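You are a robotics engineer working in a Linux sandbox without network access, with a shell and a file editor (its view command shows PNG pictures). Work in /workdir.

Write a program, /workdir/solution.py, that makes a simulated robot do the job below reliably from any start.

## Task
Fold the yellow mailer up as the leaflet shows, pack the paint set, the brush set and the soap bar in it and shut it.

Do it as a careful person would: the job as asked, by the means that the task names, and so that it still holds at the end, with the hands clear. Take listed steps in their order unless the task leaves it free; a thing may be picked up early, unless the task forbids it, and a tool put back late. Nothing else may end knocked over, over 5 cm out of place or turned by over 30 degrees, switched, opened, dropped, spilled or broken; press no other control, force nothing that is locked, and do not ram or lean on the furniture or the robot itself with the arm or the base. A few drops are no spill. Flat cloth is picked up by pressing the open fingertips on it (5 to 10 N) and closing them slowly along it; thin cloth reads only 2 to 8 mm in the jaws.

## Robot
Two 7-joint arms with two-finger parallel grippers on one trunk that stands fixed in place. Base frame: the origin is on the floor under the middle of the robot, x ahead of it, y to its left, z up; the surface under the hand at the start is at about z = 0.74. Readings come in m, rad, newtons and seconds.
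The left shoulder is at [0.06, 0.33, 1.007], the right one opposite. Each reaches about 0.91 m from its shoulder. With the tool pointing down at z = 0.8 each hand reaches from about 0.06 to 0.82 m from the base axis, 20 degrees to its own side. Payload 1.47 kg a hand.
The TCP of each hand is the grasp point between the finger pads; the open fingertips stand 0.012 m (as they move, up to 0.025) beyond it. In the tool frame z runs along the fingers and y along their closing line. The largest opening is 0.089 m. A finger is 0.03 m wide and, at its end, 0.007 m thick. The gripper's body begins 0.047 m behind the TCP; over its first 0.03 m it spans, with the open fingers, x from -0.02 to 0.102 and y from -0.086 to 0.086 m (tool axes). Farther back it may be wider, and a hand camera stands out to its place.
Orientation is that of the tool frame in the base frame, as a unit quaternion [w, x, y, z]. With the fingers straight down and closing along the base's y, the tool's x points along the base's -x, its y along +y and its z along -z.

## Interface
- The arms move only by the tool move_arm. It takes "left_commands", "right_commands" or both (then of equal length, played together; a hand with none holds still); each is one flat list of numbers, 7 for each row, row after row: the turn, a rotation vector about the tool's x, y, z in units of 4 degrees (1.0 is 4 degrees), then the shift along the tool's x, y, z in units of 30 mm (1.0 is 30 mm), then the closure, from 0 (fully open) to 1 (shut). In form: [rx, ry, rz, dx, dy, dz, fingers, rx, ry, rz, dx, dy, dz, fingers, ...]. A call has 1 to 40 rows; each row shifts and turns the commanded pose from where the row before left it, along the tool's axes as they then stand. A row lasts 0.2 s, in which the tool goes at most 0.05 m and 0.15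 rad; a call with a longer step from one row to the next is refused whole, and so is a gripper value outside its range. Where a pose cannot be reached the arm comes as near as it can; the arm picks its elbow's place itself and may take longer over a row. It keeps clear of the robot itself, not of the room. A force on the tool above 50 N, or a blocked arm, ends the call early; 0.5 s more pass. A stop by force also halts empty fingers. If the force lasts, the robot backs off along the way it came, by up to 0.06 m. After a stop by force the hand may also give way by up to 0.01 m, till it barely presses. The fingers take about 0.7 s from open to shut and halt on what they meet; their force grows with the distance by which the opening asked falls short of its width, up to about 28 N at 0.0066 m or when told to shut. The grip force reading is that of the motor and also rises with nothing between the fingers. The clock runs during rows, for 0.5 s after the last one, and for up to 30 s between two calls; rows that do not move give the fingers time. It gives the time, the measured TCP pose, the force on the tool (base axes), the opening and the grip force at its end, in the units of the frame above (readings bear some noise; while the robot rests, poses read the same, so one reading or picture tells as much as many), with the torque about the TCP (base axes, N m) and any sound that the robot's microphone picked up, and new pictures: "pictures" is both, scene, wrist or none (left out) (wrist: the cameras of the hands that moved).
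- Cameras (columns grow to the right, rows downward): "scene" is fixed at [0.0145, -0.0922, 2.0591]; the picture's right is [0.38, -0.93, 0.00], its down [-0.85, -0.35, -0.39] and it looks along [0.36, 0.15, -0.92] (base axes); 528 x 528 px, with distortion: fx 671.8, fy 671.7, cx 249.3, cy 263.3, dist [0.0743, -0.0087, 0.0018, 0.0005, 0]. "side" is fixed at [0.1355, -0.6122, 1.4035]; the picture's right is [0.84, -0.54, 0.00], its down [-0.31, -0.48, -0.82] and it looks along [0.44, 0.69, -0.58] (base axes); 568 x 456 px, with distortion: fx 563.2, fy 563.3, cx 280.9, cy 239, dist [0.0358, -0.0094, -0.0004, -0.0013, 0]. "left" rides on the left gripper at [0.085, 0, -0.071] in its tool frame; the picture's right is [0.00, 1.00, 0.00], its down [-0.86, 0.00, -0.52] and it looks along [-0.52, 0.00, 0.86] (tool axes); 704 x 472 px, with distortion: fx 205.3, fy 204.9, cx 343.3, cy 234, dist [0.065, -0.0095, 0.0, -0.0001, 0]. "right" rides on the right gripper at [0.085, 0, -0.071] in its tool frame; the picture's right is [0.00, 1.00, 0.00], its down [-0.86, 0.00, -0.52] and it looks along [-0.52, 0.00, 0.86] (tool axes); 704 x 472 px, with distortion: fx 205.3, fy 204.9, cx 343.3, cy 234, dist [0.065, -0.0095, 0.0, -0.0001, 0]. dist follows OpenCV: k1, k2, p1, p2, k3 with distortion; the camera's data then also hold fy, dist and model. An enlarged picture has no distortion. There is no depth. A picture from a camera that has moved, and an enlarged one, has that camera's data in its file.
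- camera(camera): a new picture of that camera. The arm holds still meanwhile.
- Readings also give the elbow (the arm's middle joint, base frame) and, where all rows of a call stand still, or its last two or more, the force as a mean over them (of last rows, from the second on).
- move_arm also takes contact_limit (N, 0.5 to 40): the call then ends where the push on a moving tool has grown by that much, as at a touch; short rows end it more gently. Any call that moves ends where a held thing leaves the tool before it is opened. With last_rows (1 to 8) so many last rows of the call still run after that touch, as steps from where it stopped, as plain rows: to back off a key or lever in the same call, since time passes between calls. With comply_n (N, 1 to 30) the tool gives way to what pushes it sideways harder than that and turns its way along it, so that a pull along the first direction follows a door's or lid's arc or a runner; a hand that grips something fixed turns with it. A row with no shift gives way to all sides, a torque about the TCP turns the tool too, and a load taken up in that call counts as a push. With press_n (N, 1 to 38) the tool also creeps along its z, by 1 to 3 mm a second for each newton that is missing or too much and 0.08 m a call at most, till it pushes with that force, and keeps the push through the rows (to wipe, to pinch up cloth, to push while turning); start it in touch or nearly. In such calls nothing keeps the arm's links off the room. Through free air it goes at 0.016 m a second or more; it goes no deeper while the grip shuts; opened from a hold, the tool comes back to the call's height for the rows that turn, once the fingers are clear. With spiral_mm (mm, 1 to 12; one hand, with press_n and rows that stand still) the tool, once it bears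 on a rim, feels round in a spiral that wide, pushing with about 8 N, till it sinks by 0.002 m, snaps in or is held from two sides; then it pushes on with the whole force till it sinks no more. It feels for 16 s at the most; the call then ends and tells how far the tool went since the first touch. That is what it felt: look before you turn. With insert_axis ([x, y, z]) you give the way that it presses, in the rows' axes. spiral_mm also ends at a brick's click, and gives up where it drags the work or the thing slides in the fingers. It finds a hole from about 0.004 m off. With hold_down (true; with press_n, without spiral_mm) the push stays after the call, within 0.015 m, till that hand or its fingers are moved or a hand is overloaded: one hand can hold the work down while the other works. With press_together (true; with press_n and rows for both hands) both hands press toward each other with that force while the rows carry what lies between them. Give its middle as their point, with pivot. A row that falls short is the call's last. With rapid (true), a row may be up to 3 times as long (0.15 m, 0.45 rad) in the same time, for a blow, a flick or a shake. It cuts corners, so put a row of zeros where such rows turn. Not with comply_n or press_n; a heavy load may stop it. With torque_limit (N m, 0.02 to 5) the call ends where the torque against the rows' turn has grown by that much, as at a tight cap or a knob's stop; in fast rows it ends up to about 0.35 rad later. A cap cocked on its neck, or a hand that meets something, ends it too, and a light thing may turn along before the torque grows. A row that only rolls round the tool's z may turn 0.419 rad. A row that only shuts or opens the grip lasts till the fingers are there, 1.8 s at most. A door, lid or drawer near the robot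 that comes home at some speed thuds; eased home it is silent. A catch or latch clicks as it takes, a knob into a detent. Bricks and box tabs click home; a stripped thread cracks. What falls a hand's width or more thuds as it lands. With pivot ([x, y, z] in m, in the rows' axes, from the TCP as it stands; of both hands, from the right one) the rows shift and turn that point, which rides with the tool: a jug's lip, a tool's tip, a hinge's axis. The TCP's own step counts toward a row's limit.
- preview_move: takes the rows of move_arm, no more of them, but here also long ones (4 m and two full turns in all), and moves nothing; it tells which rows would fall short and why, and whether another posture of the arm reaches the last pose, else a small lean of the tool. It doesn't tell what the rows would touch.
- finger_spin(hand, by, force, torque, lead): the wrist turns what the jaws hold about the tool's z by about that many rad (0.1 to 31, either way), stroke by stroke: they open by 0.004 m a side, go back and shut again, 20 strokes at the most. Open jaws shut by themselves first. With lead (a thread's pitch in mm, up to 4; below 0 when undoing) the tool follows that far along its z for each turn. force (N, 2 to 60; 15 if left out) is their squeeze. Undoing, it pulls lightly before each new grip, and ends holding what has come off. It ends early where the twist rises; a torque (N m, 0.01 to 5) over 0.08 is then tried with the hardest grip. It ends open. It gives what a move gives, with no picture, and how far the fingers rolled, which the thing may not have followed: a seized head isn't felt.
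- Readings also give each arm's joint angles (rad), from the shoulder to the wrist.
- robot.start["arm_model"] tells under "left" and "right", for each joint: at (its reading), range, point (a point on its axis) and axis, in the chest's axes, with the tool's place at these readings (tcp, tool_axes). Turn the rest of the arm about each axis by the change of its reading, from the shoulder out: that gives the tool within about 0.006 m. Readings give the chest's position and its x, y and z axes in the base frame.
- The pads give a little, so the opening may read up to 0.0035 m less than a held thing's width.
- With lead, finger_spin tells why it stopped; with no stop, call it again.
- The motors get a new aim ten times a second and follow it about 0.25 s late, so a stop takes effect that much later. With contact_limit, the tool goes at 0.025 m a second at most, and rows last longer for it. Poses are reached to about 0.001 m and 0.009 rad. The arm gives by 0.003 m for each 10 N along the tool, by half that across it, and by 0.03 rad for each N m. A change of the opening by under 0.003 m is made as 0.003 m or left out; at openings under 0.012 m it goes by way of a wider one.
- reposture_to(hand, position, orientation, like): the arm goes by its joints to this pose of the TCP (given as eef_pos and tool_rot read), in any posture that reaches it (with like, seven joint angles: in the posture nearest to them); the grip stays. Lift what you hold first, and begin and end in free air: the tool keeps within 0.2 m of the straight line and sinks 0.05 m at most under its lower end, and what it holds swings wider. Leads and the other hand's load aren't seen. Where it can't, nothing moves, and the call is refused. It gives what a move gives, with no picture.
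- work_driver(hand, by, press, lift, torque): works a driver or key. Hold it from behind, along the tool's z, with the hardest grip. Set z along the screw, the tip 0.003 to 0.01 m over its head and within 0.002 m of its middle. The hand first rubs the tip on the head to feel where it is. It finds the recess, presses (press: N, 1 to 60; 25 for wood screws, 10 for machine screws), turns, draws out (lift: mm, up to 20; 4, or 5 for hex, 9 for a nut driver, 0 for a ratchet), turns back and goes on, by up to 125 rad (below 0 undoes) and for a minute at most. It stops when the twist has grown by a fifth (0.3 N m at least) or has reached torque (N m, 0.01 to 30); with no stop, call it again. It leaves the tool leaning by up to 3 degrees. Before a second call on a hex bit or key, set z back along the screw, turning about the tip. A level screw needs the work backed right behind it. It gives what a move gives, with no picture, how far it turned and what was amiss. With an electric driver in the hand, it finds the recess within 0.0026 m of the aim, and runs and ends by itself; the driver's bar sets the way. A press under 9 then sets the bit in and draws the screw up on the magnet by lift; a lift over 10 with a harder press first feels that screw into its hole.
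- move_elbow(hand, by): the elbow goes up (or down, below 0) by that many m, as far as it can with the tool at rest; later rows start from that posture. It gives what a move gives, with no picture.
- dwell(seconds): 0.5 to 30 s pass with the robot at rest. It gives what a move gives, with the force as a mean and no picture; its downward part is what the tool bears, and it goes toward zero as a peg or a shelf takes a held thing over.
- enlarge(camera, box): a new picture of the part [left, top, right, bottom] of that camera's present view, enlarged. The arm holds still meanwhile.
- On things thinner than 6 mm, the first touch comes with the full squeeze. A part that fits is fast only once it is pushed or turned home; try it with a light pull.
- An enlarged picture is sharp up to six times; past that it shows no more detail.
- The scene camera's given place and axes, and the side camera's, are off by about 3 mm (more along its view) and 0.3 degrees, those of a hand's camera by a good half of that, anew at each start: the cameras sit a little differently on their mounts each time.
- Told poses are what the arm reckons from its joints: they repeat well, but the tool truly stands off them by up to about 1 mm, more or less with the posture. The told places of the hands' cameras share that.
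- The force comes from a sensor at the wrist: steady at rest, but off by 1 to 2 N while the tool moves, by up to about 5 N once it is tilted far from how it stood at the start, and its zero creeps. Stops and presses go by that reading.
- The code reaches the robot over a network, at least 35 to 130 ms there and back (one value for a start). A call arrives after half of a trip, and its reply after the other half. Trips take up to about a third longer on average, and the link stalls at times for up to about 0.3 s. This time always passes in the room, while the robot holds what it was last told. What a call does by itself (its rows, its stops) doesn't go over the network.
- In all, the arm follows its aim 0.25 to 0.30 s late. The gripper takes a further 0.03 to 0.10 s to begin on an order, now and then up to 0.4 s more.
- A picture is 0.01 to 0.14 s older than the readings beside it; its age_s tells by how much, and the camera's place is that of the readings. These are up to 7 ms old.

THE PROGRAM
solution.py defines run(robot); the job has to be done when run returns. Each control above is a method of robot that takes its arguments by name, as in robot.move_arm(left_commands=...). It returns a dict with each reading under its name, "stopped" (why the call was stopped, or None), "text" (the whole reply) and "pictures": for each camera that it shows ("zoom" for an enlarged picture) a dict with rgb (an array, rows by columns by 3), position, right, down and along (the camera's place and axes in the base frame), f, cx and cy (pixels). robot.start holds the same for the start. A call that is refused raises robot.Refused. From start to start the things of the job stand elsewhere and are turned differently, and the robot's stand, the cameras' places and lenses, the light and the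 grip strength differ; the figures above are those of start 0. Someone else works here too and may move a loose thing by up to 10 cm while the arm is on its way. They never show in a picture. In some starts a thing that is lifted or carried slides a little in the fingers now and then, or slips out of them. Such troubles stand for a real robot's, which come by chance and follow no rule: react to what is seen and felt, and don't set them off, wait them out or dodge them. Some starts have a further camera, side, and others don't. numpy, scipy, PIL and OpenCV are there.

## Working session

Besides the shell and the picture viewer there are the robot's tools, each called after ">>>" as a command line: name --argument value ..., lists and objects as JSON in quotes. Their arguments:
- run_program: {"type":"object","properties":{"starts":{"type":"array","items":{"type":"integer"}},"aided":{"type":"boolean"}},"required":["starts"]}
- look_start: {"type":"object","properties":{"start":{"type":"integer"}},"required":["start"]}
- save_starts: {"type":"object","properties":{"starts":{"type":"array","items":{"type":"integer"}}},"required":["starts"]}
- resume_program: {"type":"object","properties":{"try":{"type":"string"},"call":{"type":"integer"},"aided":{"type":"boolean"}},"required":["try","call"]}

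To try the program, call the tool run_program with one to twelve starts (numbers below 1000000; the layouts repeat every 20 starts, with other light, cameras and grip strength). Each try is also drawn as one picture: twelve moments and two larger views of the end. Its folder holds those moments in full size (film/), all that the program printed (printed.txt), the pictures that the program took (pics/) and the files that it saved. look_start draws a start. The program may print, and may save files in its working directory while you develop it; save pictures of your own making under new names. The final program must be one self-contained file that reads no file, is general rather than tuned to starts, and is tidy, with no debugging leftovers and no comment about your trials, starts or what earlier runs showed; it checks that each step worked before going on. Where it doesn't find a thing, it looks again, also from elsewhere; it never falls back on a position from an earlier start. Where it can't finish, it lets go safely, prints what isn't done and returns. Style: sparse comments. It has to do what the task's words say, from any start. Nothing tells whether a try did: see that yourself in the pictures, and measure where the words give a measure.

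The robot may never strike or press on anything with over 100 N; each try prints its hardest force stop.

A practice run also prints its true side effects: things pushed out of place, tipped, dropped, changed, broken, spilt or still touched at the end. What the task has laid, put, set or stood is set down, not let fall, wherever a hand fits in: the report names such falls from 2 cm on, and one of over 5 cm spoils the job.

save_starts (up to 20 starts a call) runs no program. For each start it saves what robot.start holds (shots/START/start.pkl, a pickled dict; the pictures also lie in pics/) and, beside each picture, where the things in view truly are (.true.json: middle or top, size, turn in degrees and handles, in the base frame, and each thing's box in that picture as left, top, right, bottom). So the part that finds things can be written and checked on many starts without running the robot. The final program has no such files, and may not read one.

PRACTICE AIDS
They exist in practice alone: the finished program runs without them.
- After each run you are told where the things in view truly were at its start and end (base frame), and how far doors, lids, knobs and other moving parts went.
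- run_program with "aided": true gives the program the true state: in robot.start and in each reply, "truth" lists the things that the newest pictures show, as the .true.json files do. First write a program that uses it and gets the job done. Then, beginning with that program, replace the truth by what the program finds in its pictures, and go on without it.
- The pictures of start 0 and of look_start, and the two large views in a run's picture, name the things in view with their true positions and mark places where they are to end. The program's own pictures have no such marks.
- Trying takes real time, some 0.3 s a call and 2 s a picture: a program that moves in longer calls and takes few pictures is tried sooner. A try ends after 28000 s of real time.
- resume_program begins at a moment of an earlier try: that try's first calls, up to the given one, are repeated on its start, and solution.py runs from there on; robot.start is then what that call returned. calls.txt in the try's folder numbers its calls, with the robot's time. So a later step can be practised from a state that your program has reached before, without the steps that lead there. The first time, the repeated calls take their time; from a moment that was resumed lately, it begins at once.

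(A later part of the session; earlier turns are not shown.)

```bash
cd /workdir && cat src/core.py src/fold.py
```

```text
import re
from contextlib import suppress

import cv2
import numpy as np
from scipy.spatial import cKDTree
from scipy.spatial.transform import Rotation

# Lengths are in mm and angles in degrees; the origin lies on the table top, under the base frame's z axis.
TABLE = np.array([0.0, 0.0, 0.74])
OPEN = 88.7
CARD = 2.6
HIGH = 265
REACH = 700
X, Y, Z = np.eye(3)
DOWN = np.diag([-1.0, 1.0, -1.0])
SIDE = {"left": 1, "right": -1}
SHOULDER = {hand: np.array([60.0, 330 * k, 267]) for hand, k in SIDE.items()}
REST = [0.1, -0.3, -0.5, 2.3, 0.4, 1.4, 1.1]
OTHER = {"left": "right", "right": "left"}


class Trouble(Exception):
    pass


class OutOfReach(Trouble):
    pass


def vec(*a):
    return np.array(a, float)


def unit(v):
    return v / np.linalg.norm(v)


def sin(a):
    return np.sin(np.radians(a))


def cos(a):
    return np.cos(np.radians(a))


def bearing(v):
    return np.degrees(np.arctan2(v[1], v[0]))


def wrap(a, period=360):
    return (a + period / 2) % period - period / 2


def turn(axis, angle):
    return Rotation.from_rotvec(unit(axis) * np.radians(angle)).as_matrix()


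def steps(a, b, size):
    return np.linspace(a, b, max(1, int(np.ceil(abs(b - a) / size))) + 1)[1:]


def aim(along, camera):
    """Tool axes with the fingers pointing along one direction and the camera toward another."""
    z = unit(along)
    x = unit(camera - z * (camera @ z))
    return np.column_stack([x, np.cross(z, x), z])


def swing(along):
    axis = np.cross(-Z, along)
    size = np.linalg.norm(axis)
    return turn(axis, np.degrees(np.arctan2(size, -along[2]))) if size > 1e-9 else np.eye(3)


def finger_reach(gap):
    return np.sqrt(55 ** 2 - (max(gap, 0) / 2 - 8.9) ** 2) - 30


class Pose:
    """A frame; for a hand, the point between its fingertips and the opening."""

    def __init__(self, p, R=np.eye(3), gap=None):
        self.p, self.R, self.gap = np.array(p, float), R, gap

    def __matmul__(self, other):
        if isinstance(other, Pose):
            return Pose(self.p + self.R @ other.p, self.R @ other.R, other.gap)
        return np.asarray(other, float) @ self.R.T + self.p

    def inverse(self):
        return Pose(-self.R.T @ self.p, self.R.T)

    def moved(self, by):
        return Pose(self.p + by, self.R, self.gap)

    def back(self, by):
        return self.moved(-by * self.R[:, 2])

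    def opened(self, gap):
        return Pose(self.p, self.R, gap)

    def tcp(self):
        return self.p - self.R[:, 2] * finger_reach(self.gap)

    @property
    def heading(self):
        return bearing(self.R[:, 0])


def about(point, axis, angle):
    R = turn(axis, angle)
    return Pose(point - R @ point, R)


def flat(x, y, heading):
    return Pose([x, y, 0], turn(Z, heading))


def between(a, b, part):
    return flat(*(a.p + (b.p - a.p) * part)[:2], a.heading + wrap(b.heading - a.heading) * part)


def apart(a, b):
    """How far two places differ, a degree counting as 2 mm."""
    return np.linalg.norm((a.p - b.p)[:2]) + 2 * abs(wrap(a.heading - b.heading))


def resting(hand):
    out = SIDE[hand] * Y
    return Pose(vec(400, 0, HIGH) + out * 370, aim(-Z - out * 0.7, out), OPEN)


def wrist_from_shoulder(hand, pose):
    return pose.back(271).p - SHOULDER[hand]


def within_reach(hand, pose):
    """The pose, drawn in toward the shoulder at the same height if the arm would be stretched."""
    arm = wrist_from_shoulder(hand, pose)
    level = arm * (1, 1, 0)
    return pose.moved(-unit(level) * max(0, np.linalg.norm(level) - np.sqrt(max(0, REACH ** 2 - arm[2] ** 2))))


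def need(condition, otherwise):
    if not condition:
        raise Trouble(otherwise)


class Arms:
    def __init__(self, robot):
        self.robot = robot
        self.last = dict(robot.start)
        self.aimed = {h: self.pose(h) for h in SIDE}
        self.holding = set()
        self.clicks = 0

    def pose(self, hand):
        w, x, y, z = self.last[hand + "_tool_rot"]
        R = Rotation.from_quat([x, y, z, w]).as_matrix()
        gap = min(self.gap(hand), OPEN)
        return Pose((self.last[hand + "_eef_pos"] - TABLE) * 1e3 + R[:, 2] * finger_reach(gap), R, gap)

    def gap(self, hand):
        return self.last[hand + "_finger_gap"] * 1e3

    def force(self, hand):
        return np.array(self.last[hand + "_ft_force"])

    def call(self, name, **arguments):
        try:
            reply = getattr(self.robot, name)(**arguments)
        except self.robot.Refused as refusal:
            raise Trouble(str(refusal))
        self.last.update(reply)
        self.clicks += sum(line.count("click") for line in reply["text"].splitlines() if line.startswith("heard"))
        return reply

    def go(self, speed=200, spin=40, rest=0, options=None, **paths):
        """Runs the hands through lists of poses together; returns why it was stopped, if it was."""
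        paths = {h: p if isinstance(p, list) else [p] for h, p in paths.items()}
        trail = {h: [self.aimed[h]] for h in paths}
        for i in range(max(map(len, paths.values()))):
            legs, count = {}, 1
            for h, path in paths.items():
                a, b = trail[h][-1], path[min(i, len(path) - 1)]
                b = b.opened(a.gap) if b.gap is None else b
                legs[h] = a, b, Rotation.from_matrix(a.R.T @ b.R).as_rotvec()
                angle = np.linalg.norm(legs[h][2])
                way = np.linalg.norm(b.tcp() - a.tcp())
                count = max(count, int(np.ceil(max(way / speed, np.degrees(angle) / spin) * 5 - 1e-6)))
            for h, (a, b, rv) in legs.items():
                for t in np.arange(1, count + 1) / count:
                    R = a.R @ Rotation.from_rotvec(rv * t).as_matrix()
                    trail[h].append(Pose(a.p + (b.p - a.p) * t, R, a.gap + (b.gap - a.gap) * t))
        for poses in trail.values():
            poses += poses[-1:] * rest
        done, total = 0, len(poses) - 1
        while done < total:
            part = {h: [self.aimed[h]] + t[done + 1:done + 41] for h, t in trail.items()}
            rows = {h + "_commands": [x for a, b in zip(t, t[1:]) for x in self.row(a, b)] for h, t in part.items()}
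            reply = self.call("move_arm", **rows, **(options or {}))
            stopped = reply["stopped"]
            for h, t in part.items():
                self.aimed[h] = t[-1]
            self.log(paths, stopped)
            for h, t in part.items():
                if not stopped and h + " hand out of reach" in reply["text"] and self.strayed(h):
                    self.aimed[h] = self.pose(h).opened(t[-1].gap)
                    raise OutOfReach(f"the {h} hand fell short")
            if not stopped:
                done += 40
                continue
            for h in part:
                self.aimed[h] = self.pose(h)
            lost = re.search(r"row (\d+) \((\w+) hand\): the held thing left", stopped)
            if not lost and options and "contact_limit" in options and "passed its limit" not in stopped:
                return stopped
            if not lost or lost[2] in self.holding:
                raise Trouble(stopped)
            # Resting fingers that come off the card also count as a lost hold.
            done += int(lost[1]) - 1
            for h, t in trail.items():
                t[done] = self.aimed[h]
        return None

    def strayed(self, hand, by=4):
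        aimed, pose = self.aimed[hand], self.pose(hand)
        angle = np.degrees(Rotation.from_matrix(aimed.R.T @ pose.R).magnitude())
        return max(np.linalg.norm(aimed.tcp() - pose.tcp()), 2 * angle) > by + np.linalg.norm(self.force(hand)) / 2

    def log(self, hands, stopped):
        pass

    @staticmethod
    def row(a, b):
        rv = np.degrees(Rotation.from_matrix(a.R.T @ b.R).as_rotvec()) / 4
        shift = a.R.T @ (b.tcp() - a.tcp()) / 30
        return [float(x) for x in (*rv, *shift, np.clip(1 - b.gap / OPEN, 0, 1))]

    @staticmethod
    def roll_of(hand, pose, wrist=0.0):
        """The roll about the fingers, counted so that the last joint is near the given angle."""
        roll = bearing(-(swing(pose.R[:, 2]).T @ pose.R)[:, 0])
        middle = bearing(wrist_from_shoulder(hand, pose)) + (178 + np.degrees(wrist)) * SIDE[hand]
        return middle + wrap(roll - middle)

    def route(self, hand, goal, height):
        """Poses up to a safe height, over to above the goal and down to it."""
        a = self.aimed[hand]
        goal = goal.opened(a.gap) if goal.gap is None else goal
        p, q = (vec(*t.p[:2], max(t.p[2], height)) for t in (a, goal))
        r0, r1 = self.roll_of(hand, a, self.last[hand + "_joint angles"][6]), self.roll_of(hand, goal)
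        path = [Pose(p, a.R, a.gap)]
        for t in steps(0, 1, 1 / (1 + abs(r1 - r0) // 45)):
            R = swing(unit(a.R[:, 2] * (1 - t) + goal.R[:, 2] * t)) @ turn(Z, r0 + (r1 - r0) * t) @ DOWN
            path.append(Pose(p + (q - p) * t, R, a.gap + (goal.gap - a.gap) * t))
        return [within_reach(hand, pose) for pose in path] + [goal]

    def travel(self, hand, goal, height=HIGH):
        if self.strayed(hand, 3):
            self.aimed[hand] = self.pose(hand).opened(self.aimed[hand].gap)
        try:
            self.go(speed=240, spin=42, **{hand: self.route(hand, goal, height)})
        except OutOfReach:
            self.unwind(hand)
            self.go(speed=240, spin=42, **{hand: self.route(hand, goal, HIGH)})

    def unwind(self, hand):
        """Brings the arm to its resting posture by its joints."""
        pose = self.aimed[hand]
        if abs(pose.p[1]) < 300:
            with suppress(OutOfReach):
                self.go(**{hand: pose.moved(Z * max(0, HIGH + 60 - pose.p[2]))})
        self.reposture(hand, resting(hand), REST)

    def reposture(self, hand, goal, like):
        goal = goal.opened(self.aimed[hand].gap)
        x, y, z, w = Rotation.from_matrix(goal.R).as_quat().tolist()
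        self.call("reposture_to", hand=hand, position=(goal.tcp() / 1e3 + TABLE).tolist(), orientation=[w, x, y, z], like=like)
        self.aimed[hand] = goal

    def dwell(self, seconds):
        self.call("dwell", seconds=seconds)


FRONT = vec(-61.5, 0, CARD / 2)
BACK = vec(61.5, 0, CARD / 2)


def front_grip(angle, v, height=33, lean=0, gap=0, side=-1):
    """A hand astride the front wall, in the mailer's frame."""
    up = -X * cos(angle) + Z * sin(angle)
    return Pose(FRONT + up * height + Y * v, aim(-up * cos(lean) - side * Y * sin(lean), side * Y), gap)


def drag_spots(quarter):
    """Two points far apart on the blank, for the left and the right hand, after so many quarter turns."""
    spots = [(270, 0, 0), (-90, 0, 0)] if quarter % 2 else [(10, 190, 0), (10, -190, 0)]
    return dict(zip(SIDE, np.array(spots if quarter % 4 < 2 else spots[::-1], float)))


def drag_touch(point):
    """Shut fingertips on a point of the blank, in the table's frame."""
    R = aim(X * np.clip((point[0] - 480) / 600, -0.25, 0.4) - Z, X)
    return Pose([*point[:2], CARD + leading(R, Z)], R, 0)


def blank_hold():
    return Pose([25, 40, CARD], aim(-Z - X * 0.2, X), 70)


def scoop(angle, push):
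    """The right hand's lower finger under the rim of the front wall, which overhangs the table."""
    R, gap = front_grip(65, 0).R, 88 - angle * 0.9
    rim = FRONT + 63 * (Z * sin(angle) - X * cos(angle)) - Y * 42
    return Pose(rim + R[:, 2] * 24 + (X * sin(65) + Z * cos(65)) * (gap / 2 + push), R, gap)


def hung(angle):
    """The front crease is lifted and the tuck flap stays on the table."""
    return about(FRONT, Y, angle).moved(Z * 362.5 * sin(angle))


def back_grip(angle, gap=0):
    """The left hand astride the back wall's corner, over the ear, in the mailer's frame."""
    up = X * cos(angle) + Z * sin(angle)
    return Pose(BACK + up * 57 + Y * 77, aim(-Y * cos(14) - up * sin(14), up), gap)


def pitched(angle):
    return about(vec(-61.5, 0, 0), -Y, angle)


def leading(R, toward):
    """How far the corner of the shut fingertips stands out in a direction."""
    return np.abs(toward @ R[:, :2]) @ [16, 7]


def ear_push(side, end, angle, wall=80):
    """Shut fingertips against an ear's outer face; end is -1 at the front wall and 1 at the back wall."""
    up = end * X * cos(wall) + Z * sin(wall)
    inward = -end * X * sin(wall) + Z * cos(wall)
    along = side * Y * cos(angle) + inward * sin(angle)
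    outer = side * Y * sin(angle) - inward * cos(angle)
    R = aim(-Z - side * Y * 0.8 + X * max(end, 0) * min(angle + 20, 120) / 300, side * Y)
    touch = vec(end * 61.5, side * 90.3, CARD / 2) + up * 17 + along * 45
    return Pose(touch + outer * (leading(R, outer) + CARD / 2), R, 0)


def side_wall(hand, *angles):
    return {f"{hand} {part}": angle for part, angle in zip(("outer", "top", "inner"), angles)}


def floor_hold(side):
    return Pose([-7, 37 * side, CARD], aim(-Z - side * Y * 0.17, side * Y), 30)


def side_jaws(side, inner, lean, gap):
    """Jaws across a side wall; inner is the inner finger's tip, as (outward, up) from the floor's crease."""
    out = side * Y
    across = out * cos(lean) - Z * sin(lean)
    tip = vec(-6, 93 * side, CARD / 2) + out * inner[0] + Z * inner[1]
    return Pose(tip + across * gap / 2, aim(-out * sin(lean) - Z * cos(lean), -X), gap)


def side_raise(side, angle):
    lean = np.interp(angle, [20, 90], [50, 45])
    return side_jaws(side, (113 * cos(angle) + 7 * sin(angle), 113 * sin(angle) - 7 * cos(angle)), lean, 0)


def side_roll(side, angle):
    lean = np.interp(angle, [60, 90, 120, 150, 175], [45, 30, 15, 5, 0])
    off = CARD / 2 + 7 * max(0, cos(angle + lean))
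    inner = (-7 * sin(angle / 2) - 46 * sin(angle) + off * cos(angle), 63 + 7 * cos(angle / 2) + 46 * cos(angle) + off * sin(angle))
    outer = np.interp(angle, [60, 90, 150, 175], [10, 6, 5, 1.5])
    return side_jaws(side, inner, lean, max(0, outer - inner[0]) / cos(lean))


def ear_press(side, part):
    return Pose([5 - 5 * part, 95 * side, 68 - 16 * part], aim(-Z, side * Y), 58 - 30 * part)


def side_pinch(side, gap, lean, height=8):
    """The outer finger lies against the outer wall and the inner one bears on the inner wall's foot."""
    return side_jaws(side, (min(2 - gap - 40 * sin(lean), -3.3 - gap / 2), height + gap * sin(lean)), lean, gap)


LID = vec(61.5, 0, 63 + CARD / 2)


def lid_frame(angle):
    """x runs from the lid's hinge to its front, z out of its outer face; the angle is 0 upright and 90 shut."""
    along = Z * cos(angle) - X * sin(angle)
    return Pose(LID, np.column_stack([along, -Y, np.cross(along, -Y)]))


def wing_grip(side, fold, lid, gap=0):
    frame = lid_frame(lid)
    along, outer = frame.R[:, 0], frame.R[:, 2]
    out = side * Y * cos(fold) - outer * sin(fold)
    return Pose(LID + side * Y * 82.7 + along * 85 + out * 28, aim(-along * cos(11) - out * sin(11), -out), gap)


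def tuck_frame(lid, fold):
    return Pose(lid_frame(lid) @ vec(119.5, 0, 0), lid_frame(lid + fold).R)


def tuck_grip(lid, fold, gap=0):
    return tuck_frame(lid, fold) @ Pose([32, -60, 0], aim(Y, -X), gap)


def tuck_jaws(lid, fold):
    """One fingertip on the lid and the other on the tuck flap."""
    back = lid_frame(lid) @ vec(86, -48, CARD / 2)
    front = tuck_frame(lid, fold) @ vec(38, -48, CARD / 2)
    return Pose((back + front) / 2, aim(np.cross(back - front, -Y), -Y), np.linalg.norm(back - front))


def tuck_reach(lid):
    """The same jaws on their way down, the front fingertip over the tuck flap."""
    tip = lambda a: tuck_frame(a, 55) @ vec(38, 0, 0)
    return tuck_jaws(55, 55).moved(tip(lid) - tip(55))


def lid_push(lid):
    across = turn(Y, np.interp(lid, [68, 85], [-30, -8])) @ X
    return Pose(lid_frame(lid) @ vec(86, -48, CARD / 2) - across * 33, aim(np.cross(across, -Y), -Y), 66)


def rim_hold(side):
    return Pose([0, 104 * side, 62], aim(-Z - side * Y * 0.33, side * Y), OPEN)
```

```bash
cd /workdir && cat src/sight.py
```

```text
ITEMS = {"soap bar": (56, 40, 18), "paint set": (92, 52, 18), "brush set": (128, 30, 16)}
CAMERAS = ("scene", "left", "right")


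def blank():
    """Each panel's parent and outline on the flat blank; the first edge is its crease."""
    mirrored = lambda points, i, k: [(i * u, k * v) for u, v in points]
    whole = lambda half: mirrored(half[:1], 1, -1) + half + mirrored(half[:0:-1], 1, -1)
    panels = {
        "floor": (None, whole([(-61.5, 93), (61.5, 93)])),
        "front": ("floor", whole([(-61.5, 90.3), (-124.5, 90.3), (-124.5, 11), (-116.5, 8), (-113.5, 1)])),
        "back": ("floor", whole([(61.5, 90.3), (124.5, 90.3)])),
        "lid": ("back", whole([(124.5, 82.7), (244, 82.7)])),
        "tuck": ("lid", whole([(244, 77.2), (281, 77.2), (295, 71.3), (301, 57.2)])),
    }
    ear = [(65, 90.3), (122, 90.3), (120, 122), (106.5, 147), (65, 147)]
    wing = [(128, 82.7), (238, 82.7), (218.5, 135.5), (178, 135.5), (163, 126), (141, 107), (130.5, 92)]
    for hand, k in SIDE.items():
        panels[hand + " front ear"] = "front", mirrored(ear, -1, k)
        panels[hand + " back ear"] = "back", mirrored(ear, 1, k)
        panels[hand + " outer"] = "floor", mirrored([(-62.8, 93), (62.8, 93), (62.8, 156), (-62.8, 156)], 1, k)
        panels[hand + " top"] = hand + " outer", mirrored([(-60, 156), (60, 156), (60, 163), (-60, 163)], 1, k)
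        panels[hand + " inner"] = hand + " top", mirrored([(-58.5, 163), (58.5, 163), (55.5, 225), (-55.5, 225)], 1, k)
        panels[hand + " wing"] = "lid", mirrored(wing, 1, k)
    return {name: (parent, np.array([(u, v, 0) for u, v in outline])) for name, (parent, outline) in panels.items()}


class Mailer:
    """The hinged card as a model: where its rims are, and which of them stand against the background."""

    def __init__(self):
        self.panels = blank()
        self.chart = np.full((1000, 1000), -1, np.int16)
        rims = []
        for i, (_, outline) in enumerate(self.panels.values()):
            cv2.fillPoly(self.chart, [np.rint(outline[:, 1::-1] * 2 + (500, 300)).astype(np.int32)], i)
            for a, b in zip(outline, np.roll(outline, -1, 0)):
                count = int(np.linalg.norm(b - a) / 5) + 1
                rims += [(i, *(a + (b - a) * (j + 0.5) / count + Z * z), *unit(b - a)) for j in range(count) for z in (0, CARD)]
        rims = np.array(rims)
        self.owner, self.points, self.tangents = rims[:, 0].astype(int), rims[:, 1:4], rims[:, 4:]

    def frames(self, box, folds):
        frames = {None: box}
        for name, (parent, outline) in self.panels.items():
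            along, off = unit(outline[1] - outline[0]), outline.mean(0) - outline[0]
            axis = np.cross(off - along * (off @ along), Z)
            frames[name] = frames[parent] @ about(outline[0] + Z * CARD / 2, axis, folds.get(name, 0))
        return list(frames.values())[1:]

    def rims(self, frames):
        R, p = np.array([f.R for f in frames])[self.owner], np.array([f.p for f in frames])[self.owner]
        return np.einsum("nij,nj->ni", R, self.points) + p, np.einsum("nij,nj->ni", R, self.tangents)

    def faces(self, folds):
        """Points spread over the card, in the mailer's frame."""
        cells = self.chart[::56, 24::56]
        return np.vstack([frame @ np.pad(np.argwhere(cells == i) * 28.0 - (150, 238), ((0, 0), (0, 1)))
                          for i, frame in enumerate(self.frames(flat(0, 0, 0), folds))])

    def covers(self, frames, eye, points):
        hit = np.zeros(len(points), bool)
        for i, frame in enumerate(frames):
            start, ray = frame.inverse() @ eye, (points - eye) @ frame.R
            for z in (0, CARD):
                far = (z - start[2]) / (ray[:, 2] + 1e-9)
                cell = np.clip((start[:2] + ray[:, :2] * far[:, None]) * 2 + (300.5, 500.5), 0, 999).astype(int)
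                hit |= (self.chart[cell[:, 0], cell[:, 1]] == i) & (far > 0)
        return hit

    def skyline(self, frames, eye):
        """The rim points on the silhouette, each with its outward direction."""
        points, tangents = self.rims(frames)
        out = np.cross(tangents, points - eye)
        out /= np.linalg.norm(out, axis=1, keepdims=True) + 1e-9
        ahead, behind = (self.covers(frames, eye, points + out * k) for k in (0.9, -0.9))
        chosen = np.flatnonzero(ahead != behind)
        return chosen, np.where(ahead[chosen, None], -out[chosen], out[chosen])


class View:
    """A picture, sorted by colour, with its camera's place."""

    def __init__(self, name, picture):
        self.name, self.picture = name, picture
        self.drift = np.zeros(6)
        self.rgb = cv2.GaussianBlur(picture["rgb"].astype(np.float32), (0, 0), 0.7) + 8

    def sort(self, cloth):
        """Colours are judged against that of the table."""
        r, g, b = np.log(self.rgb / cloth).astype(np.float32).transpose(2, 0, 1)
        light = (r + g + b) / 3
        glare = self.rgb.min(2) > 250
        self.table = (np.abs(b - r) < 0.17) & (np.abs(g - (r + b) / 2) < 0.07) & (light > -0.85) & ~glare
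        self.card = (g - b > 0.5) & (r > g)
        self.marks = {"soap bar": (r - g > 0.4) & (g - b < 0.2), "paint set": b - r > 0.45, "brush set": (g - r > 0.1) & (g - b > 0.3)}
        self.label = (light > 0.05) & (r - b > 0.15) & ~self.card | glare
        solid = cv2.morphologyEx(((g - b > 0.85) & (r > g)).astype(np.uint8), cv2.MORPH_OPEN, np.ones((3, 3)))
        _, parts, stats, _ = cv2.connectedComponentsWithStats(solid)
        solid = (solid > 0) & (stats[parts, 4] > 150)
        contours = cv2.findContours(self.card.astype(np.uint8), cv2.RETR_LIST, cv2.CHAIN_APPROX_NONE)[0]
        at = np.vstack([np.zeros((0, 1, 2), int), *contours])[::2, 0]
        soft = cv2.GaussianBlur(self.card.astype(np.float32), (0, 0), 1.5)
        out = -np.column_stack([cv2.Sobel(soft, -1, *d)[at[:, 1], at[:, 0]] for d in ((1, 0), (0, 1))])
        out /= np.linalg.norm(out, axis=1, keepdims=True) + 1e-9
        good = self.read(solid, at - 2.5 * out) & self.read(self.table, at + 3.5 * out) & self.read(self.table, at + 6 * out)
        self.edges, self.outward = (at + 0.15 * out)[good], out[good]

    @staticmethod
    def read(image, pixels):
        x, y = np.moveaxis(np.rint(pixels).astype(int), -1, 0)
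        inside = (x >= 0) & (y >= 0) & (x < image.shape[1]) & (y < image.shape[0])
        return image[y * inside, x * inside] * inside.reshape(inside.shape + (1,) * (image.ndim - 2))

    def pose(self):
        axes = np.column_stack([self.picture[k] for k in ("right", "down", "along")])
        told = Pose((self.picture["position"] - TABLE) * 1e3, axes)
        return told @ Pose(self.drift[:3], Rotation.from_rotvec(np.radians(self.drift[3:])).as_matrix())

    def project(self, points):
        x, y, z = np.moveaxis(self.pose().inverse() @ points, -1, 0)
        seen = z > np.hypot(x, y) / 2.1
        x, y = (c / np.where(seen, z, np.inf) for c in (x, y))
        k1, k2, p1, p2, _ = self.picture["dist"]
        rr = x * x + y * y
        bulge = 1 + k1 * rr + k2 * rr * rr
        column = self.picture["f"] * (x * bulge + 2 * p1 * x * y + p2 * (rr + 2 * x * x)) + self.picture["cx"]
        row = self.picture["fy"] * (y * bulge + 2 * p2 * x * y + p1 * (rr + 2 * y * y)) + self.picture["cy"]
        return np.where(seen[..., None], np.stack([column, row], -1), -1e4)

    def above(self, image, points):
        return self.read(image, self.project(points))


def grid(middle, reach, pitch):
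    """Points of the table top; rows run along x and columns along y."""
    x, y = (np.arange(m - r, m + r, pitch) for m, r in zip(middle, reach))
    return np.stack([*np.meshgrid(x, y, indexing="ij"), np.zeros((len(x), len(y)))], -1)


class Sight:
    def __init__(self):
        self.mailer = Mailer()
        self.cloth = {}
        self.drift = np.zeros(18)
        self.trust = np.diag(1 / vec(3, 3, 6, 0.3, 0.3, 0.3, *[1.6, 1.6, 3, 0.17, 0.17, 0.17] * 2) ** 2)

    def view(self, name, picture):
        view = View(name, picture)
        if name not in self.cloth:
            r, g, b = (colours := view.above(view.rgb, grid((600, 0), (200, 450), 6)).reshape(-1, 3)).T
            bluish = (b > 0.97 * r) & (g > 1.02 * r) & (g > 50)
            self.cloth[name] = np.median(colours[bluish], 0) if bluish.sum() > 300 else vec(112, 128, 138)
        view.sort(self.cloth[name])
        self.correct([view], self.drift)
        return view

    @staticmethod
    def correct(views, drift):
        for view in views:
            view.drift = drift.reshape(3, 6)[CAMERAS.index(view.name)]

    def fit(self, views, box, folds, loose, scales):
        """Fits place, loose folds and the cameras' mounts to the card's outline.

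        Returns the share of the seen outline that the model explains, the result and the normal matrix."""
        names = list(loose)
        first = vec(*self.drift, *box.p[:2], box.heading, *(folds.get(n, 0) for n in names))
        prior = np.diag(1 / vec(*[np.inf] * 18, 150, 150, 40, *loose.values()) ** 2)
        prior[:18, :18] = self.trust
        state = first.copy()
        shape = lambda s: (flat(*s[18:21]), {**folds, **dict(zip(names, s[21:]))})
        nudges = np.eye(len(state)) * 0.05
        for scale in scales:
            frames = self.mailer.frames(*shape(state))
            points = self.mailer.rims(frames)[0]
            shifts = [self.mailer.rims(self.mailer.frames(*shape(state + d)))[0] - points for d in nudges[18:]]
            normal, pull, misses = prior.copy(), prior @ (first - state), [np.zeros(0)]
            for view in views:
                self.correct([view], state[:18])
                camera = view.pose()
                chosen, out = self.mailer.skyline(frames, camera.p)
                at = view.project(points[chosen])
                across = view.project(points[chosen] + out) - at
                along = view.project(points[chosen] + np.cross(out, points[chosen] - camera.p) / 400) - at
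                facing = along[:, ::-1] * (1, -1) / (np.linalg.norm(along, axis=1, keepdims=True) + 1e-9)
                zoom = (facing * across).sum(1)
                facing, zoom = facing * np.sign(zoom)[:, None], np.abs(zoom)
                seen = np.flatnonzero((zoom > 0.05) & (zoom < 20))
                if not len(seen) or not len(view.edges):
                    continue
                weight = (6 + 2 * scale) * np.median(zoom[seen])
                j = seen[cKDTree(np.c_[at, facing * weight][seen]).query(np.c_[view.edges, view.outward * weight])[1]]
                miss = ((view.edges - at[j]) * facing[j]).sum(1) / zoom[j]
                apart = np.maximum(np.abs(miss), np.linalg.norm(view.edges - at[j], axis=1) / zoom[j] - 5)
                slopes = np.zeros((len(j), len(state)))
                slopes[:, 18:] = np.column_stack([(s[chosen[j]] * out[j]).sum(1) for s in shifts]) / 0.05
                k = 6 * CAMERAS.index(view.name)
                slopes[:, k:k + 3] = -out[j] @ camera.R
                slopes[:, k + 3:k + 6] = -np.radians(np.cross(points[chosen[j]] - camera.p, out[j]) @ camera.R)
                noise = np.hypot(0.6, 0.4 / zoom[j])
                share = 1 / (1 + (apart / (scale * noise)) ** 2) ** 2 / (scale * noise) ** 2 / np.maximum(zoom[j], 0.5) / 25
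                normal += (slopes.T * share) @ slopes
                pull += (slopes.T * share) @ miss
                misses.append(apart / noise)
            state = state + np.linalg.solve(normal, pull)
        misses = np.concatenate(misses)
        return (misses < 3).sum() / (len(misses) + 10), shape(state), state[:18], normal

    def follow(self, views, box, options, loose):
        """The mailer's place and folds, given where it last stood and the sets of folds it may have; None if nothing fits."""
        loose = {name: loose.get(name, 2) for name in self.mailer.panels if name != "floor"}
        best = (0,)
        for places in (lambda folds: [box] if box else [], lambda folds: self.guesses(views, folds)):
            for folds in options:
                for place in places(folds):
                    share, found, drift, normal = self.fit(views, place, folds, loose, (16, 8, 5, 3, 2, 1.5, 1.5))
                    faces = found[0] @ self.mailer.faces(found[1])
                    score = share - np.mean([view.above(view.table, faces) for view in views])
                    self.correct(views, self.drift)
                    best = max(best, (score, found, drift, normal), key=lambda fit: fit[0])
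            self.share = best[0]
            if best[0] > 0.75:
                _, found, self.drift, normal = best
                self.trust = np.linalg.inv(np.linalg.inv(normal)[:18, :18])
                self.correct(views, self.drift)
                return found
        return None

    def guesses(self, views, folds):
        """The places at which the mailer would best cover the largest yellow patch."""
        points = grid((550, 0), (420, 600), 6)
        votes = sum(v.above(v.card, points).astype(int) - v.above(v.table, points) for v in views)
        count, _, stats, middles = cv2.connectedComponentsWithStats((votes > 0).astype(np.uint8))
        if count < 2:
            return []
        column, row = middles[1 + stats[1:, 4].argmax()].astype(int)
        places = grid(points[row, column, :2], (150, 150), 15).reshape(-1, 3)
        marks = self.mailer.faces(folds)
        best = []
        for heading in range(-180, 180, 12):
            spread = places[:, None] + flat(0, 0, heading) @ marks
            score = sum(v.above(v.card.astype(np.int8) - v.table, spread).sum(1) for v in views)
            best.append((score.max(), *places[score.argmax(), :2], heading))
        return [flat(*place[1:]) for place in sorted(best)[-4:]]

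    @staticmethod
    def item(views, name, around=(600, 0), reach=(450, 750), floor=0):
        """An item's place, from the patch that its bottom and its top both cover in a picture."""
        length, width, height = ITEMS[name]
        points, best = grid(around, reach, 1.5), (9, None)
        for view in views:
            body = (view.label | np.any(list(view.marks.values()), 0)).astype(np.uint8)
            body = cv2.morphologyEx(body, cv2.MORPH_CLOSE, np.ones((3, 3)))
            cv2.drawContours(body, cv2.findContours(body, cv2.RETR_EXTERNAL, cv2.CHAIN_APPROX_NONE)[0], -1, 1, -1)
            low, high = (view.project(points + Z * z) for z in (floor, floor + height))
            patch = cv2.morphologyEx(view.read(body, low) & view.read(body, high), cv2.MORPH_OPEN, np.ones((3, 3)))
            _, parts, stats, _ = cv2.connectedComponentsWithStats(patch)
            marked = np.bincount(parts[view.read(view.marks[name], high) | view.read(view.marks[name], low)], minlength=len(stats))
            area = stats[:, 4] * 1.5 ** 2 / (length * width)
            for i in np.flatnonzero((area > 0.55) & (area < 1.5) & (marked > 0.04 * stats[:, 4])):
                middle, sides, angle = cv2.minAreaRect(points[parts == i][:, :2].astype(np.float32))
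                misfit = np.abs(np.sort(sides) + 1.5 - (width, length)).max()
                place = flat(*middle, angle + 90 * (sides[0] < sides[1]))
                ring = place @ [((length / 2 + 25) * cos(a), (width / 2 + 25) * sin(a), floor) for a in range(0, 360, 15)]
                if misfit < best[0] and view.above(view.table | view.card, ring).mean() > 0.35:
                    best = misfit, place
        return best[1]

    @staticmethod
    def front_edge(views):
        points = grid((400, 0), (300, 450), 2)
        bare = np.any([v.above(v.table, points) for v in views], 0)
        covered = np.any([v.above(v.card, points) for v in views], 0)
        share = bare.sum(1) / np.maximum((bare | ~covered).sum(1), 1)
        rise = np.convolve(share, np.repeat([1, -1], 12), "valid")
        return points[rise.argmax() + 12, 0, 0] if rise.max() > 4 else None
```

```bash
cd /workdir && sed -n 1,270p src/job.py
```

```text
class Worker(Arms):
    """Moves and looks, with poses given in the mailer's frame."""

    def __init__(self, robot):
        super().__init__(robot)
        self.sight = Sight()
        self.box, self.loose, self.views = None, {}, []
        self.folds = dict.fromkeys(self.sight.mailer.panels, 0)

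    def shoot(self, names=CAMERAS):
        return [self.sight.view(name, self.call("camera", camera=name)["pictures"][name]) for name in names]

    def expect(self, folds, spread=12):
        self.folds.update(folds)
        self.loose.update(dict.fromkeys(folds, spread))

    def look(self, options=({},)):
        """Finds the mailer; the options are other ways in which it may be folded."""
        self.views = self.shoot()
        loose = {**self.loose, **{name: 12 for folds in options for name in folds}}
        found = self.sight.follow(self.views, self.box, [{**self.folds, **folds} for folds in options], loose)
        need(found, "the mailer isn't seen as it should be")
        (self.box, self.folds), self.loose = found, {}

    def move(self, hand, path, **how):
        path = path if isinstance(path, list) else [path]
        return self.go(**{hand: [self.box @ p for p in path]}, **how)

    def approach(self, hand, pose, by=25, height=HIGH, speed=60):
        self.travel(hand, (self.box @ pose).back(by), height)
        self.move(hand, pose, speed=speed)

    def hover(self, hand, pose, height=HIGH):
        """Goes to a pose near the loose mailer and makes sure that it still stands there."""
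        for _ in range(4):
            before = self.box
            self.travel(hand, before @ pose, height)
            self.look()
            if apart(before, self.box) < 15:
                return self.move(hand, pose)
        raise Trouble("the mailer keeps moving")

    def pinch(self, hand, pose, what):
        self.move(hand, pose.opened(0), rest=4)
        need(1.5 < self.gap(hand) < 5, f"the {what} isn't in the {hand} hand")
        self.holding.add(hand)

    def leave(self, hand, by=60, gap=None):
        self.holding.discard(hand)
        if gap is not None:
            self.go(**{hand: self.aimed[hand].opened(gap)}, rest=1)
        self.go(**{hand: self.aimed[hand].back(by)}, speed=120)

    def park(self, hand):
        self.travel(hand, resting(hand))
        if np.abs(np.subtract(self.last[hand + "_joint angles"], REST)).max() > 0.5:
            self.unwind(hand)

    def press(self, hand, force, pull=None):
        """Presses down; with pull, it also draws toward the robot with that force."""
        for _ in range(4):
            felt = self.force(hand)
            missing = vec(0 if pull is None else pull - felt[0], 0, max(0, force - felt[2]))
            if np.linalg.norm(missing) > 3:
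                self.go(**{hand: self.aimed[hand].moved(-missing / (2, 2, 2.8))}, speed=20, rest=1)

    def let_go(self):
        """Frees the hands after a mishap: what is carried is set down, and the hand that holds the mailer down leaves last."""
        for hand in sorted(SIDE, key=lambda hand: self.force(hand)[2]):
            carrying = hand in self.holding and self.gap(hand) > 20 and self.last[hand + "_grip_force"] > 4
            self.holding.discard(hand)
            with suppress(Trouble):
                if carrying:
                    self.go(**{hand: self.aimed[hand].moved(-Z * self.aimed[hand].p[2])}, speed=25, options={"contact_limit": 3})
                if self.aimed[hand].p[2] < HIGH - 20:
                    self.leave(hand, 50, min(OPEN, self.gap(hand) + 16) if self.gap(hand) > 1 else None)
        for hand in SIDE:
            with suppress(Trouble):
                self.park(hand)

    def attempt(self, step, arguments, options):
        """Does a step; after a mishap it looks at what has become of the mailer and tries again."""
        for tries in range(5):
            try:
                if tries:
                    self.look([{}] + options)
                getattr(self, step)(*arguments)
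                return True
            except Trouble as trouble:
                print(f"{step.replace('_', ' ')}: {trouble}")
                self.let_go()
        return False


class Packer(Worker):
    """Finds the table and the things to pack, and carries them."""

    def survey(self):
        first = [self.sight.view(name, self.robot.start["pictures"][name]) for name in CAMERAS]
        found = self.sight.follow(first, None, [self.folds], {})
        self.box = found[0] if found else None
        for hand in SIDE:
            self.park(hand)
        self.look()
        self.sight.correct(first, self.sight.drift)
        views = self.views + first
        self.edge = self.sight.front_edge(views)
        need(self.edge, "the table's edge isn't seen")
        self.ground = grid((550, 0), (450, 750), 5)
        bare = np.any([view.above(view.table, self.ground) for view in views], 0) & (self.ground[..., 0] > self.edge)
        self.bare = cv2.medianBlur(bare.astype(np.uint8), 5)
        self.brink = flat(max(self.edge + 82, 323), 0, 0)
        self.bench = flat(np.clip(520, self.edge + 95, self.edge + 300), 0, 0)
        self.midway = flat(min(self.bench.p[0], self.edge + 135), 0, 0)
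        self.items = {name: self.sight.item(views, name) for name in ITEMS}
        for name in ITEMS:
            self.items[name] = self.items[name] or self.seek(name)

    def inside(self, place):
        return (np.abs(self.box.inverse() @ place.p)[:2] < (62, 93)).all()

    def check_items(self):
        """Takes the items' places from the last look; one that lies outside the mailer counts as not packed."""
        for name in ITEMS:
            seen = self.sight.item(self.views, name)
            if seen and (name in self.items or not self.inside(seen)):
                self.items[name] = seen

    def seek(self, name):
        spot = self.sight.item(self.shoot(), name)
        for x, y in ((420, 400), (420, -400), (600, 300), (600, -300)):
            if spot is None:
                hand = "left" if y > 0 else "right"
                self.travel(hand, Pose([x, y, HIGH], aim(-Z, X), OPEN))
                spot = self.sight.item(self.shoot(["scene", hand]), name)
                self.park(hand)
        need(spot, f"the {name} isn't seen")
        return spot

    def patch(self, *shapes):
        """The cells of the table's map that lie within the hulls of some sets of points."""
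        cells = np.zeros_like(self.bare)
        for points in shapes:
            corners = np.rint((points - self.ground[0, 0])[:, 1::-1] / 5).astype(np.int32)
            cv2.fillConvexPoly(cells, cv2.convexHull(corners), 1)
        return cells > 0

    def footprint(self, name, margin):
        half = vec(*ITEMS[name][:2], 0) / 2 + margin
        return self.patch(self.items[name] @ (half * [(1, 1, 0), (1, -1, 0), (-1, -1, 0), (-1, 1, 0)]))

    def work_area(self, dragging):
        shapes = [[(place.p[0] + u, v, 0) for place in (self.midway, self.bench) for u in (-130, 190) for v in (-335, 335)]]
        if dragging:
            places = [between(self.box, self.brink, t) for t in np.linspace(0, 1, 8)] + [self.midway]
            shapes += [place @ (self.sight.mailer.points * 1.05) for place in places]
        return self.patch(*map(np.array, shapes))

    def item_grip(self, name):
        """The hand for an item, the item's frame with x toward the camera, the grip in it and a sideways lean."""
        spot, (_, width, height) = self.items[name], ITEMS[name]
        hand = "left" if spot.p[1] > 0 else "right"
        choices = []
        for place in (spot, spot @ flat(0, 0, 180)):
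            twist = abs(wrap(place.heading - bearing(spot.p - SHOULDER[hand])))
            camera = place @ (X * 110)
            crowded = camera[0] > self.edge + 470 and abs(camera[1]) < 400 or self.inside(spot) and camera[0] > self.box.p[0] + 30
            for pitch in range(-30, 31, 5):
                for roll in range(-8, 9, 4):
                    tip = max(height - 9, 3 + 16 * sin(abs(pitch)) + 45 * sin(abs(roll)))
                    grip, lean = Pose(Z * tip, turn(Y, pitch) @ aim(-Z, X), width + 24), about(Z * tip, X, roll)
                    if np.linalg.norm(wrist_from_shoulder(hand, place @ lean @ grip)) < REACH:
                        cost = abs(pitch) + 3 * abs(roll) + twist / 100 + 500 * (twist > 160) + 100 * crowded
                        choices.append((cost, len(choices), place, grip, lean))
        need(choices, f"the {name} is out of reach")
        return hand, *min(choices)[2:]

    def take(self, name):
        """Lifts an item a little; returns the hand and its grip in the item's frame."""
        width = ITEMS[name][1]
        for _ in range(5):
            hand, place, grip, lean = self.item_grip(name)
            self.travel(hand, (place @ lean @ grip).back(70))
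            seen = self.sight.item(self.shoot([hand]), name, place.p[:2], (200, 200))
            if seen is None:
                self.park(hand)
                self.items[name] = self.seek(name)
                continue
            self.items[name] = seen
            if np.linalg.norm(seen.p - place.p) > 25 or abs(wrap(seen.heading - place.heading, 180)) > 15:
                continue
            pose = flat(*seen.p[:2], place.heading + wrap(seen.heading - place.heading, 180)) @ lean @ grip
            self.go(**{hand: pose.back(28)}, speed=70)
            if not self.go(**{hand: pose}, speed=25, options={"contact_limit": 8}):
                self.go(**{hand: pose.opened(width - 3)}, rest=4)
                self.go(**{hand: self.aimed[hand].moved(Z * 30)}, speed=80, rest=1)
                if self.carries(hand, name):
                    self.holding.add(hand)
                    return hand, grip.opened(width - 3)
            self.note("missed", hand)
            self.leave(hand, 60, grip.gap)
        raise Trouble(f"the {name} couldn't be picked up")

    def carries(self, hand, name):
        return abs(self.gap(hand) - ITEMS[name][1]) < 2 and self.last[hand + "_grip_force"] > 4

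    def set_down(self, hand, name, pose):
        self.go(**{hand: pose.moved(Z * 12)}, speed=80)
        for force in (3, 6):
            self.go(**{hand: pose.moved(-Z * 3)}, speed=12, options={"contact_limit": force})
            need(self.carries(hand, name), f"the {name} has left the hand")
            if self.pose(hand).p[2] < pose.p[2] + 4:
                break
        need(self.pose(hand).p[2] < pose.p[2] + 9, f"the {name} doesn't go all the way down")
        self.note("down " + name, hand)
        self.leave(hand, 30, ITEMS[name][1] + 6)

    def stow(self, name, area):
        """Sets an item down beside the area where the mailer is folded."""
        length, width, _ = ITEMS[name]
        hand, grip = self.take(name)
        taken = np.any([area] + [self.footprint(other, 25) for other in self.items if other != name], 0)
        free = (self.bare | self.footprint(name, 15)) & ~taken
        room = cv2.erode(free.astype(np.uint8), np.ones((length // 5 + 8, width // 5 + 8)), borderValue=0) > 0
        room &= np.abs(np.linalg.norm((self.ground - SHOULDER[hand])[..., :2], axis=2) - 440) < 160
        room &= self.ground[..., 1] * SIDE[hand] > 0
        need(room.any(), f"there is no room for the {name}")
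        spots = self.ground[room]
        spot = flat(*spots[np.linalg.norm(spots - self.bench.p - SIDE[hand] * Y * 410, axis=1).argmin(), :2], 0)
        self.travel(hand, (spot @ grip).moved(Z * 30), 42)
        self.set_down(hand, name, spot @ grip)
        self.items[name] = spot
        self.park(hand)

    def in_the_way(self, dragging):
        area = self.work_area(dragging)
        return [name for name in self.items if (area & self.footprint(name, 5)).any()]

    def too_far(self, name):
        return self.item_grip(name)[2].R[2, 2] > -0.999

    def clear(self, dragging=False):
        self.check_items()
        for name in self.items:
            if name in self.in_the_way(dragging) or self.too_far(name):
                self.stow(name, self.work_area(dragging))

    def pack(self, name):
        self.check_items()
        if name not in self.items:
            return
        if self.too_far(name):
            self.stow(name, self.work_area(False))
        hand, grip = self.take(name)
        side = SIDE[hand]
        u, v, z, heading = {"soap bar": (-8, -20, 0, 180), "paint set": (0, 18, 0, 180), "brush set": (-14, 0, 18, 90 * side)}[name]
        start = self.box.inverse() @ self.aimed[hand]
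        if self.inside(self.aimed[hand]):
            heading = start.heading + wrap(heading - start.heading, 180)
        place = flat(u, v, heading).moved(Z * (CARD + z))
        R = (place @ grip).R
        if not self.inside(self.aimed[hand]):
            self.move(hand, Pose([start.p[0], side * max(start.p[1] * side, 290), 42], start.R))
            self.travel(hand, self.box @ Pose([-20, 280 * side, 45], aim(-Z, side * Y)), 45)
            self.hover(hand, Pose([-20, 215 * side, 45], R), 45)
            grip = self.grip_seen(hand, name, grip)
            self.move(hand, [Pose([-20, 190 * side, 90], R), Pose([u - 10, v, 90], R), (place @ grip).moved(Z * (68 - z))], speed=120)
        self.set_down(hand, name, self.box @ place @ grip)
```

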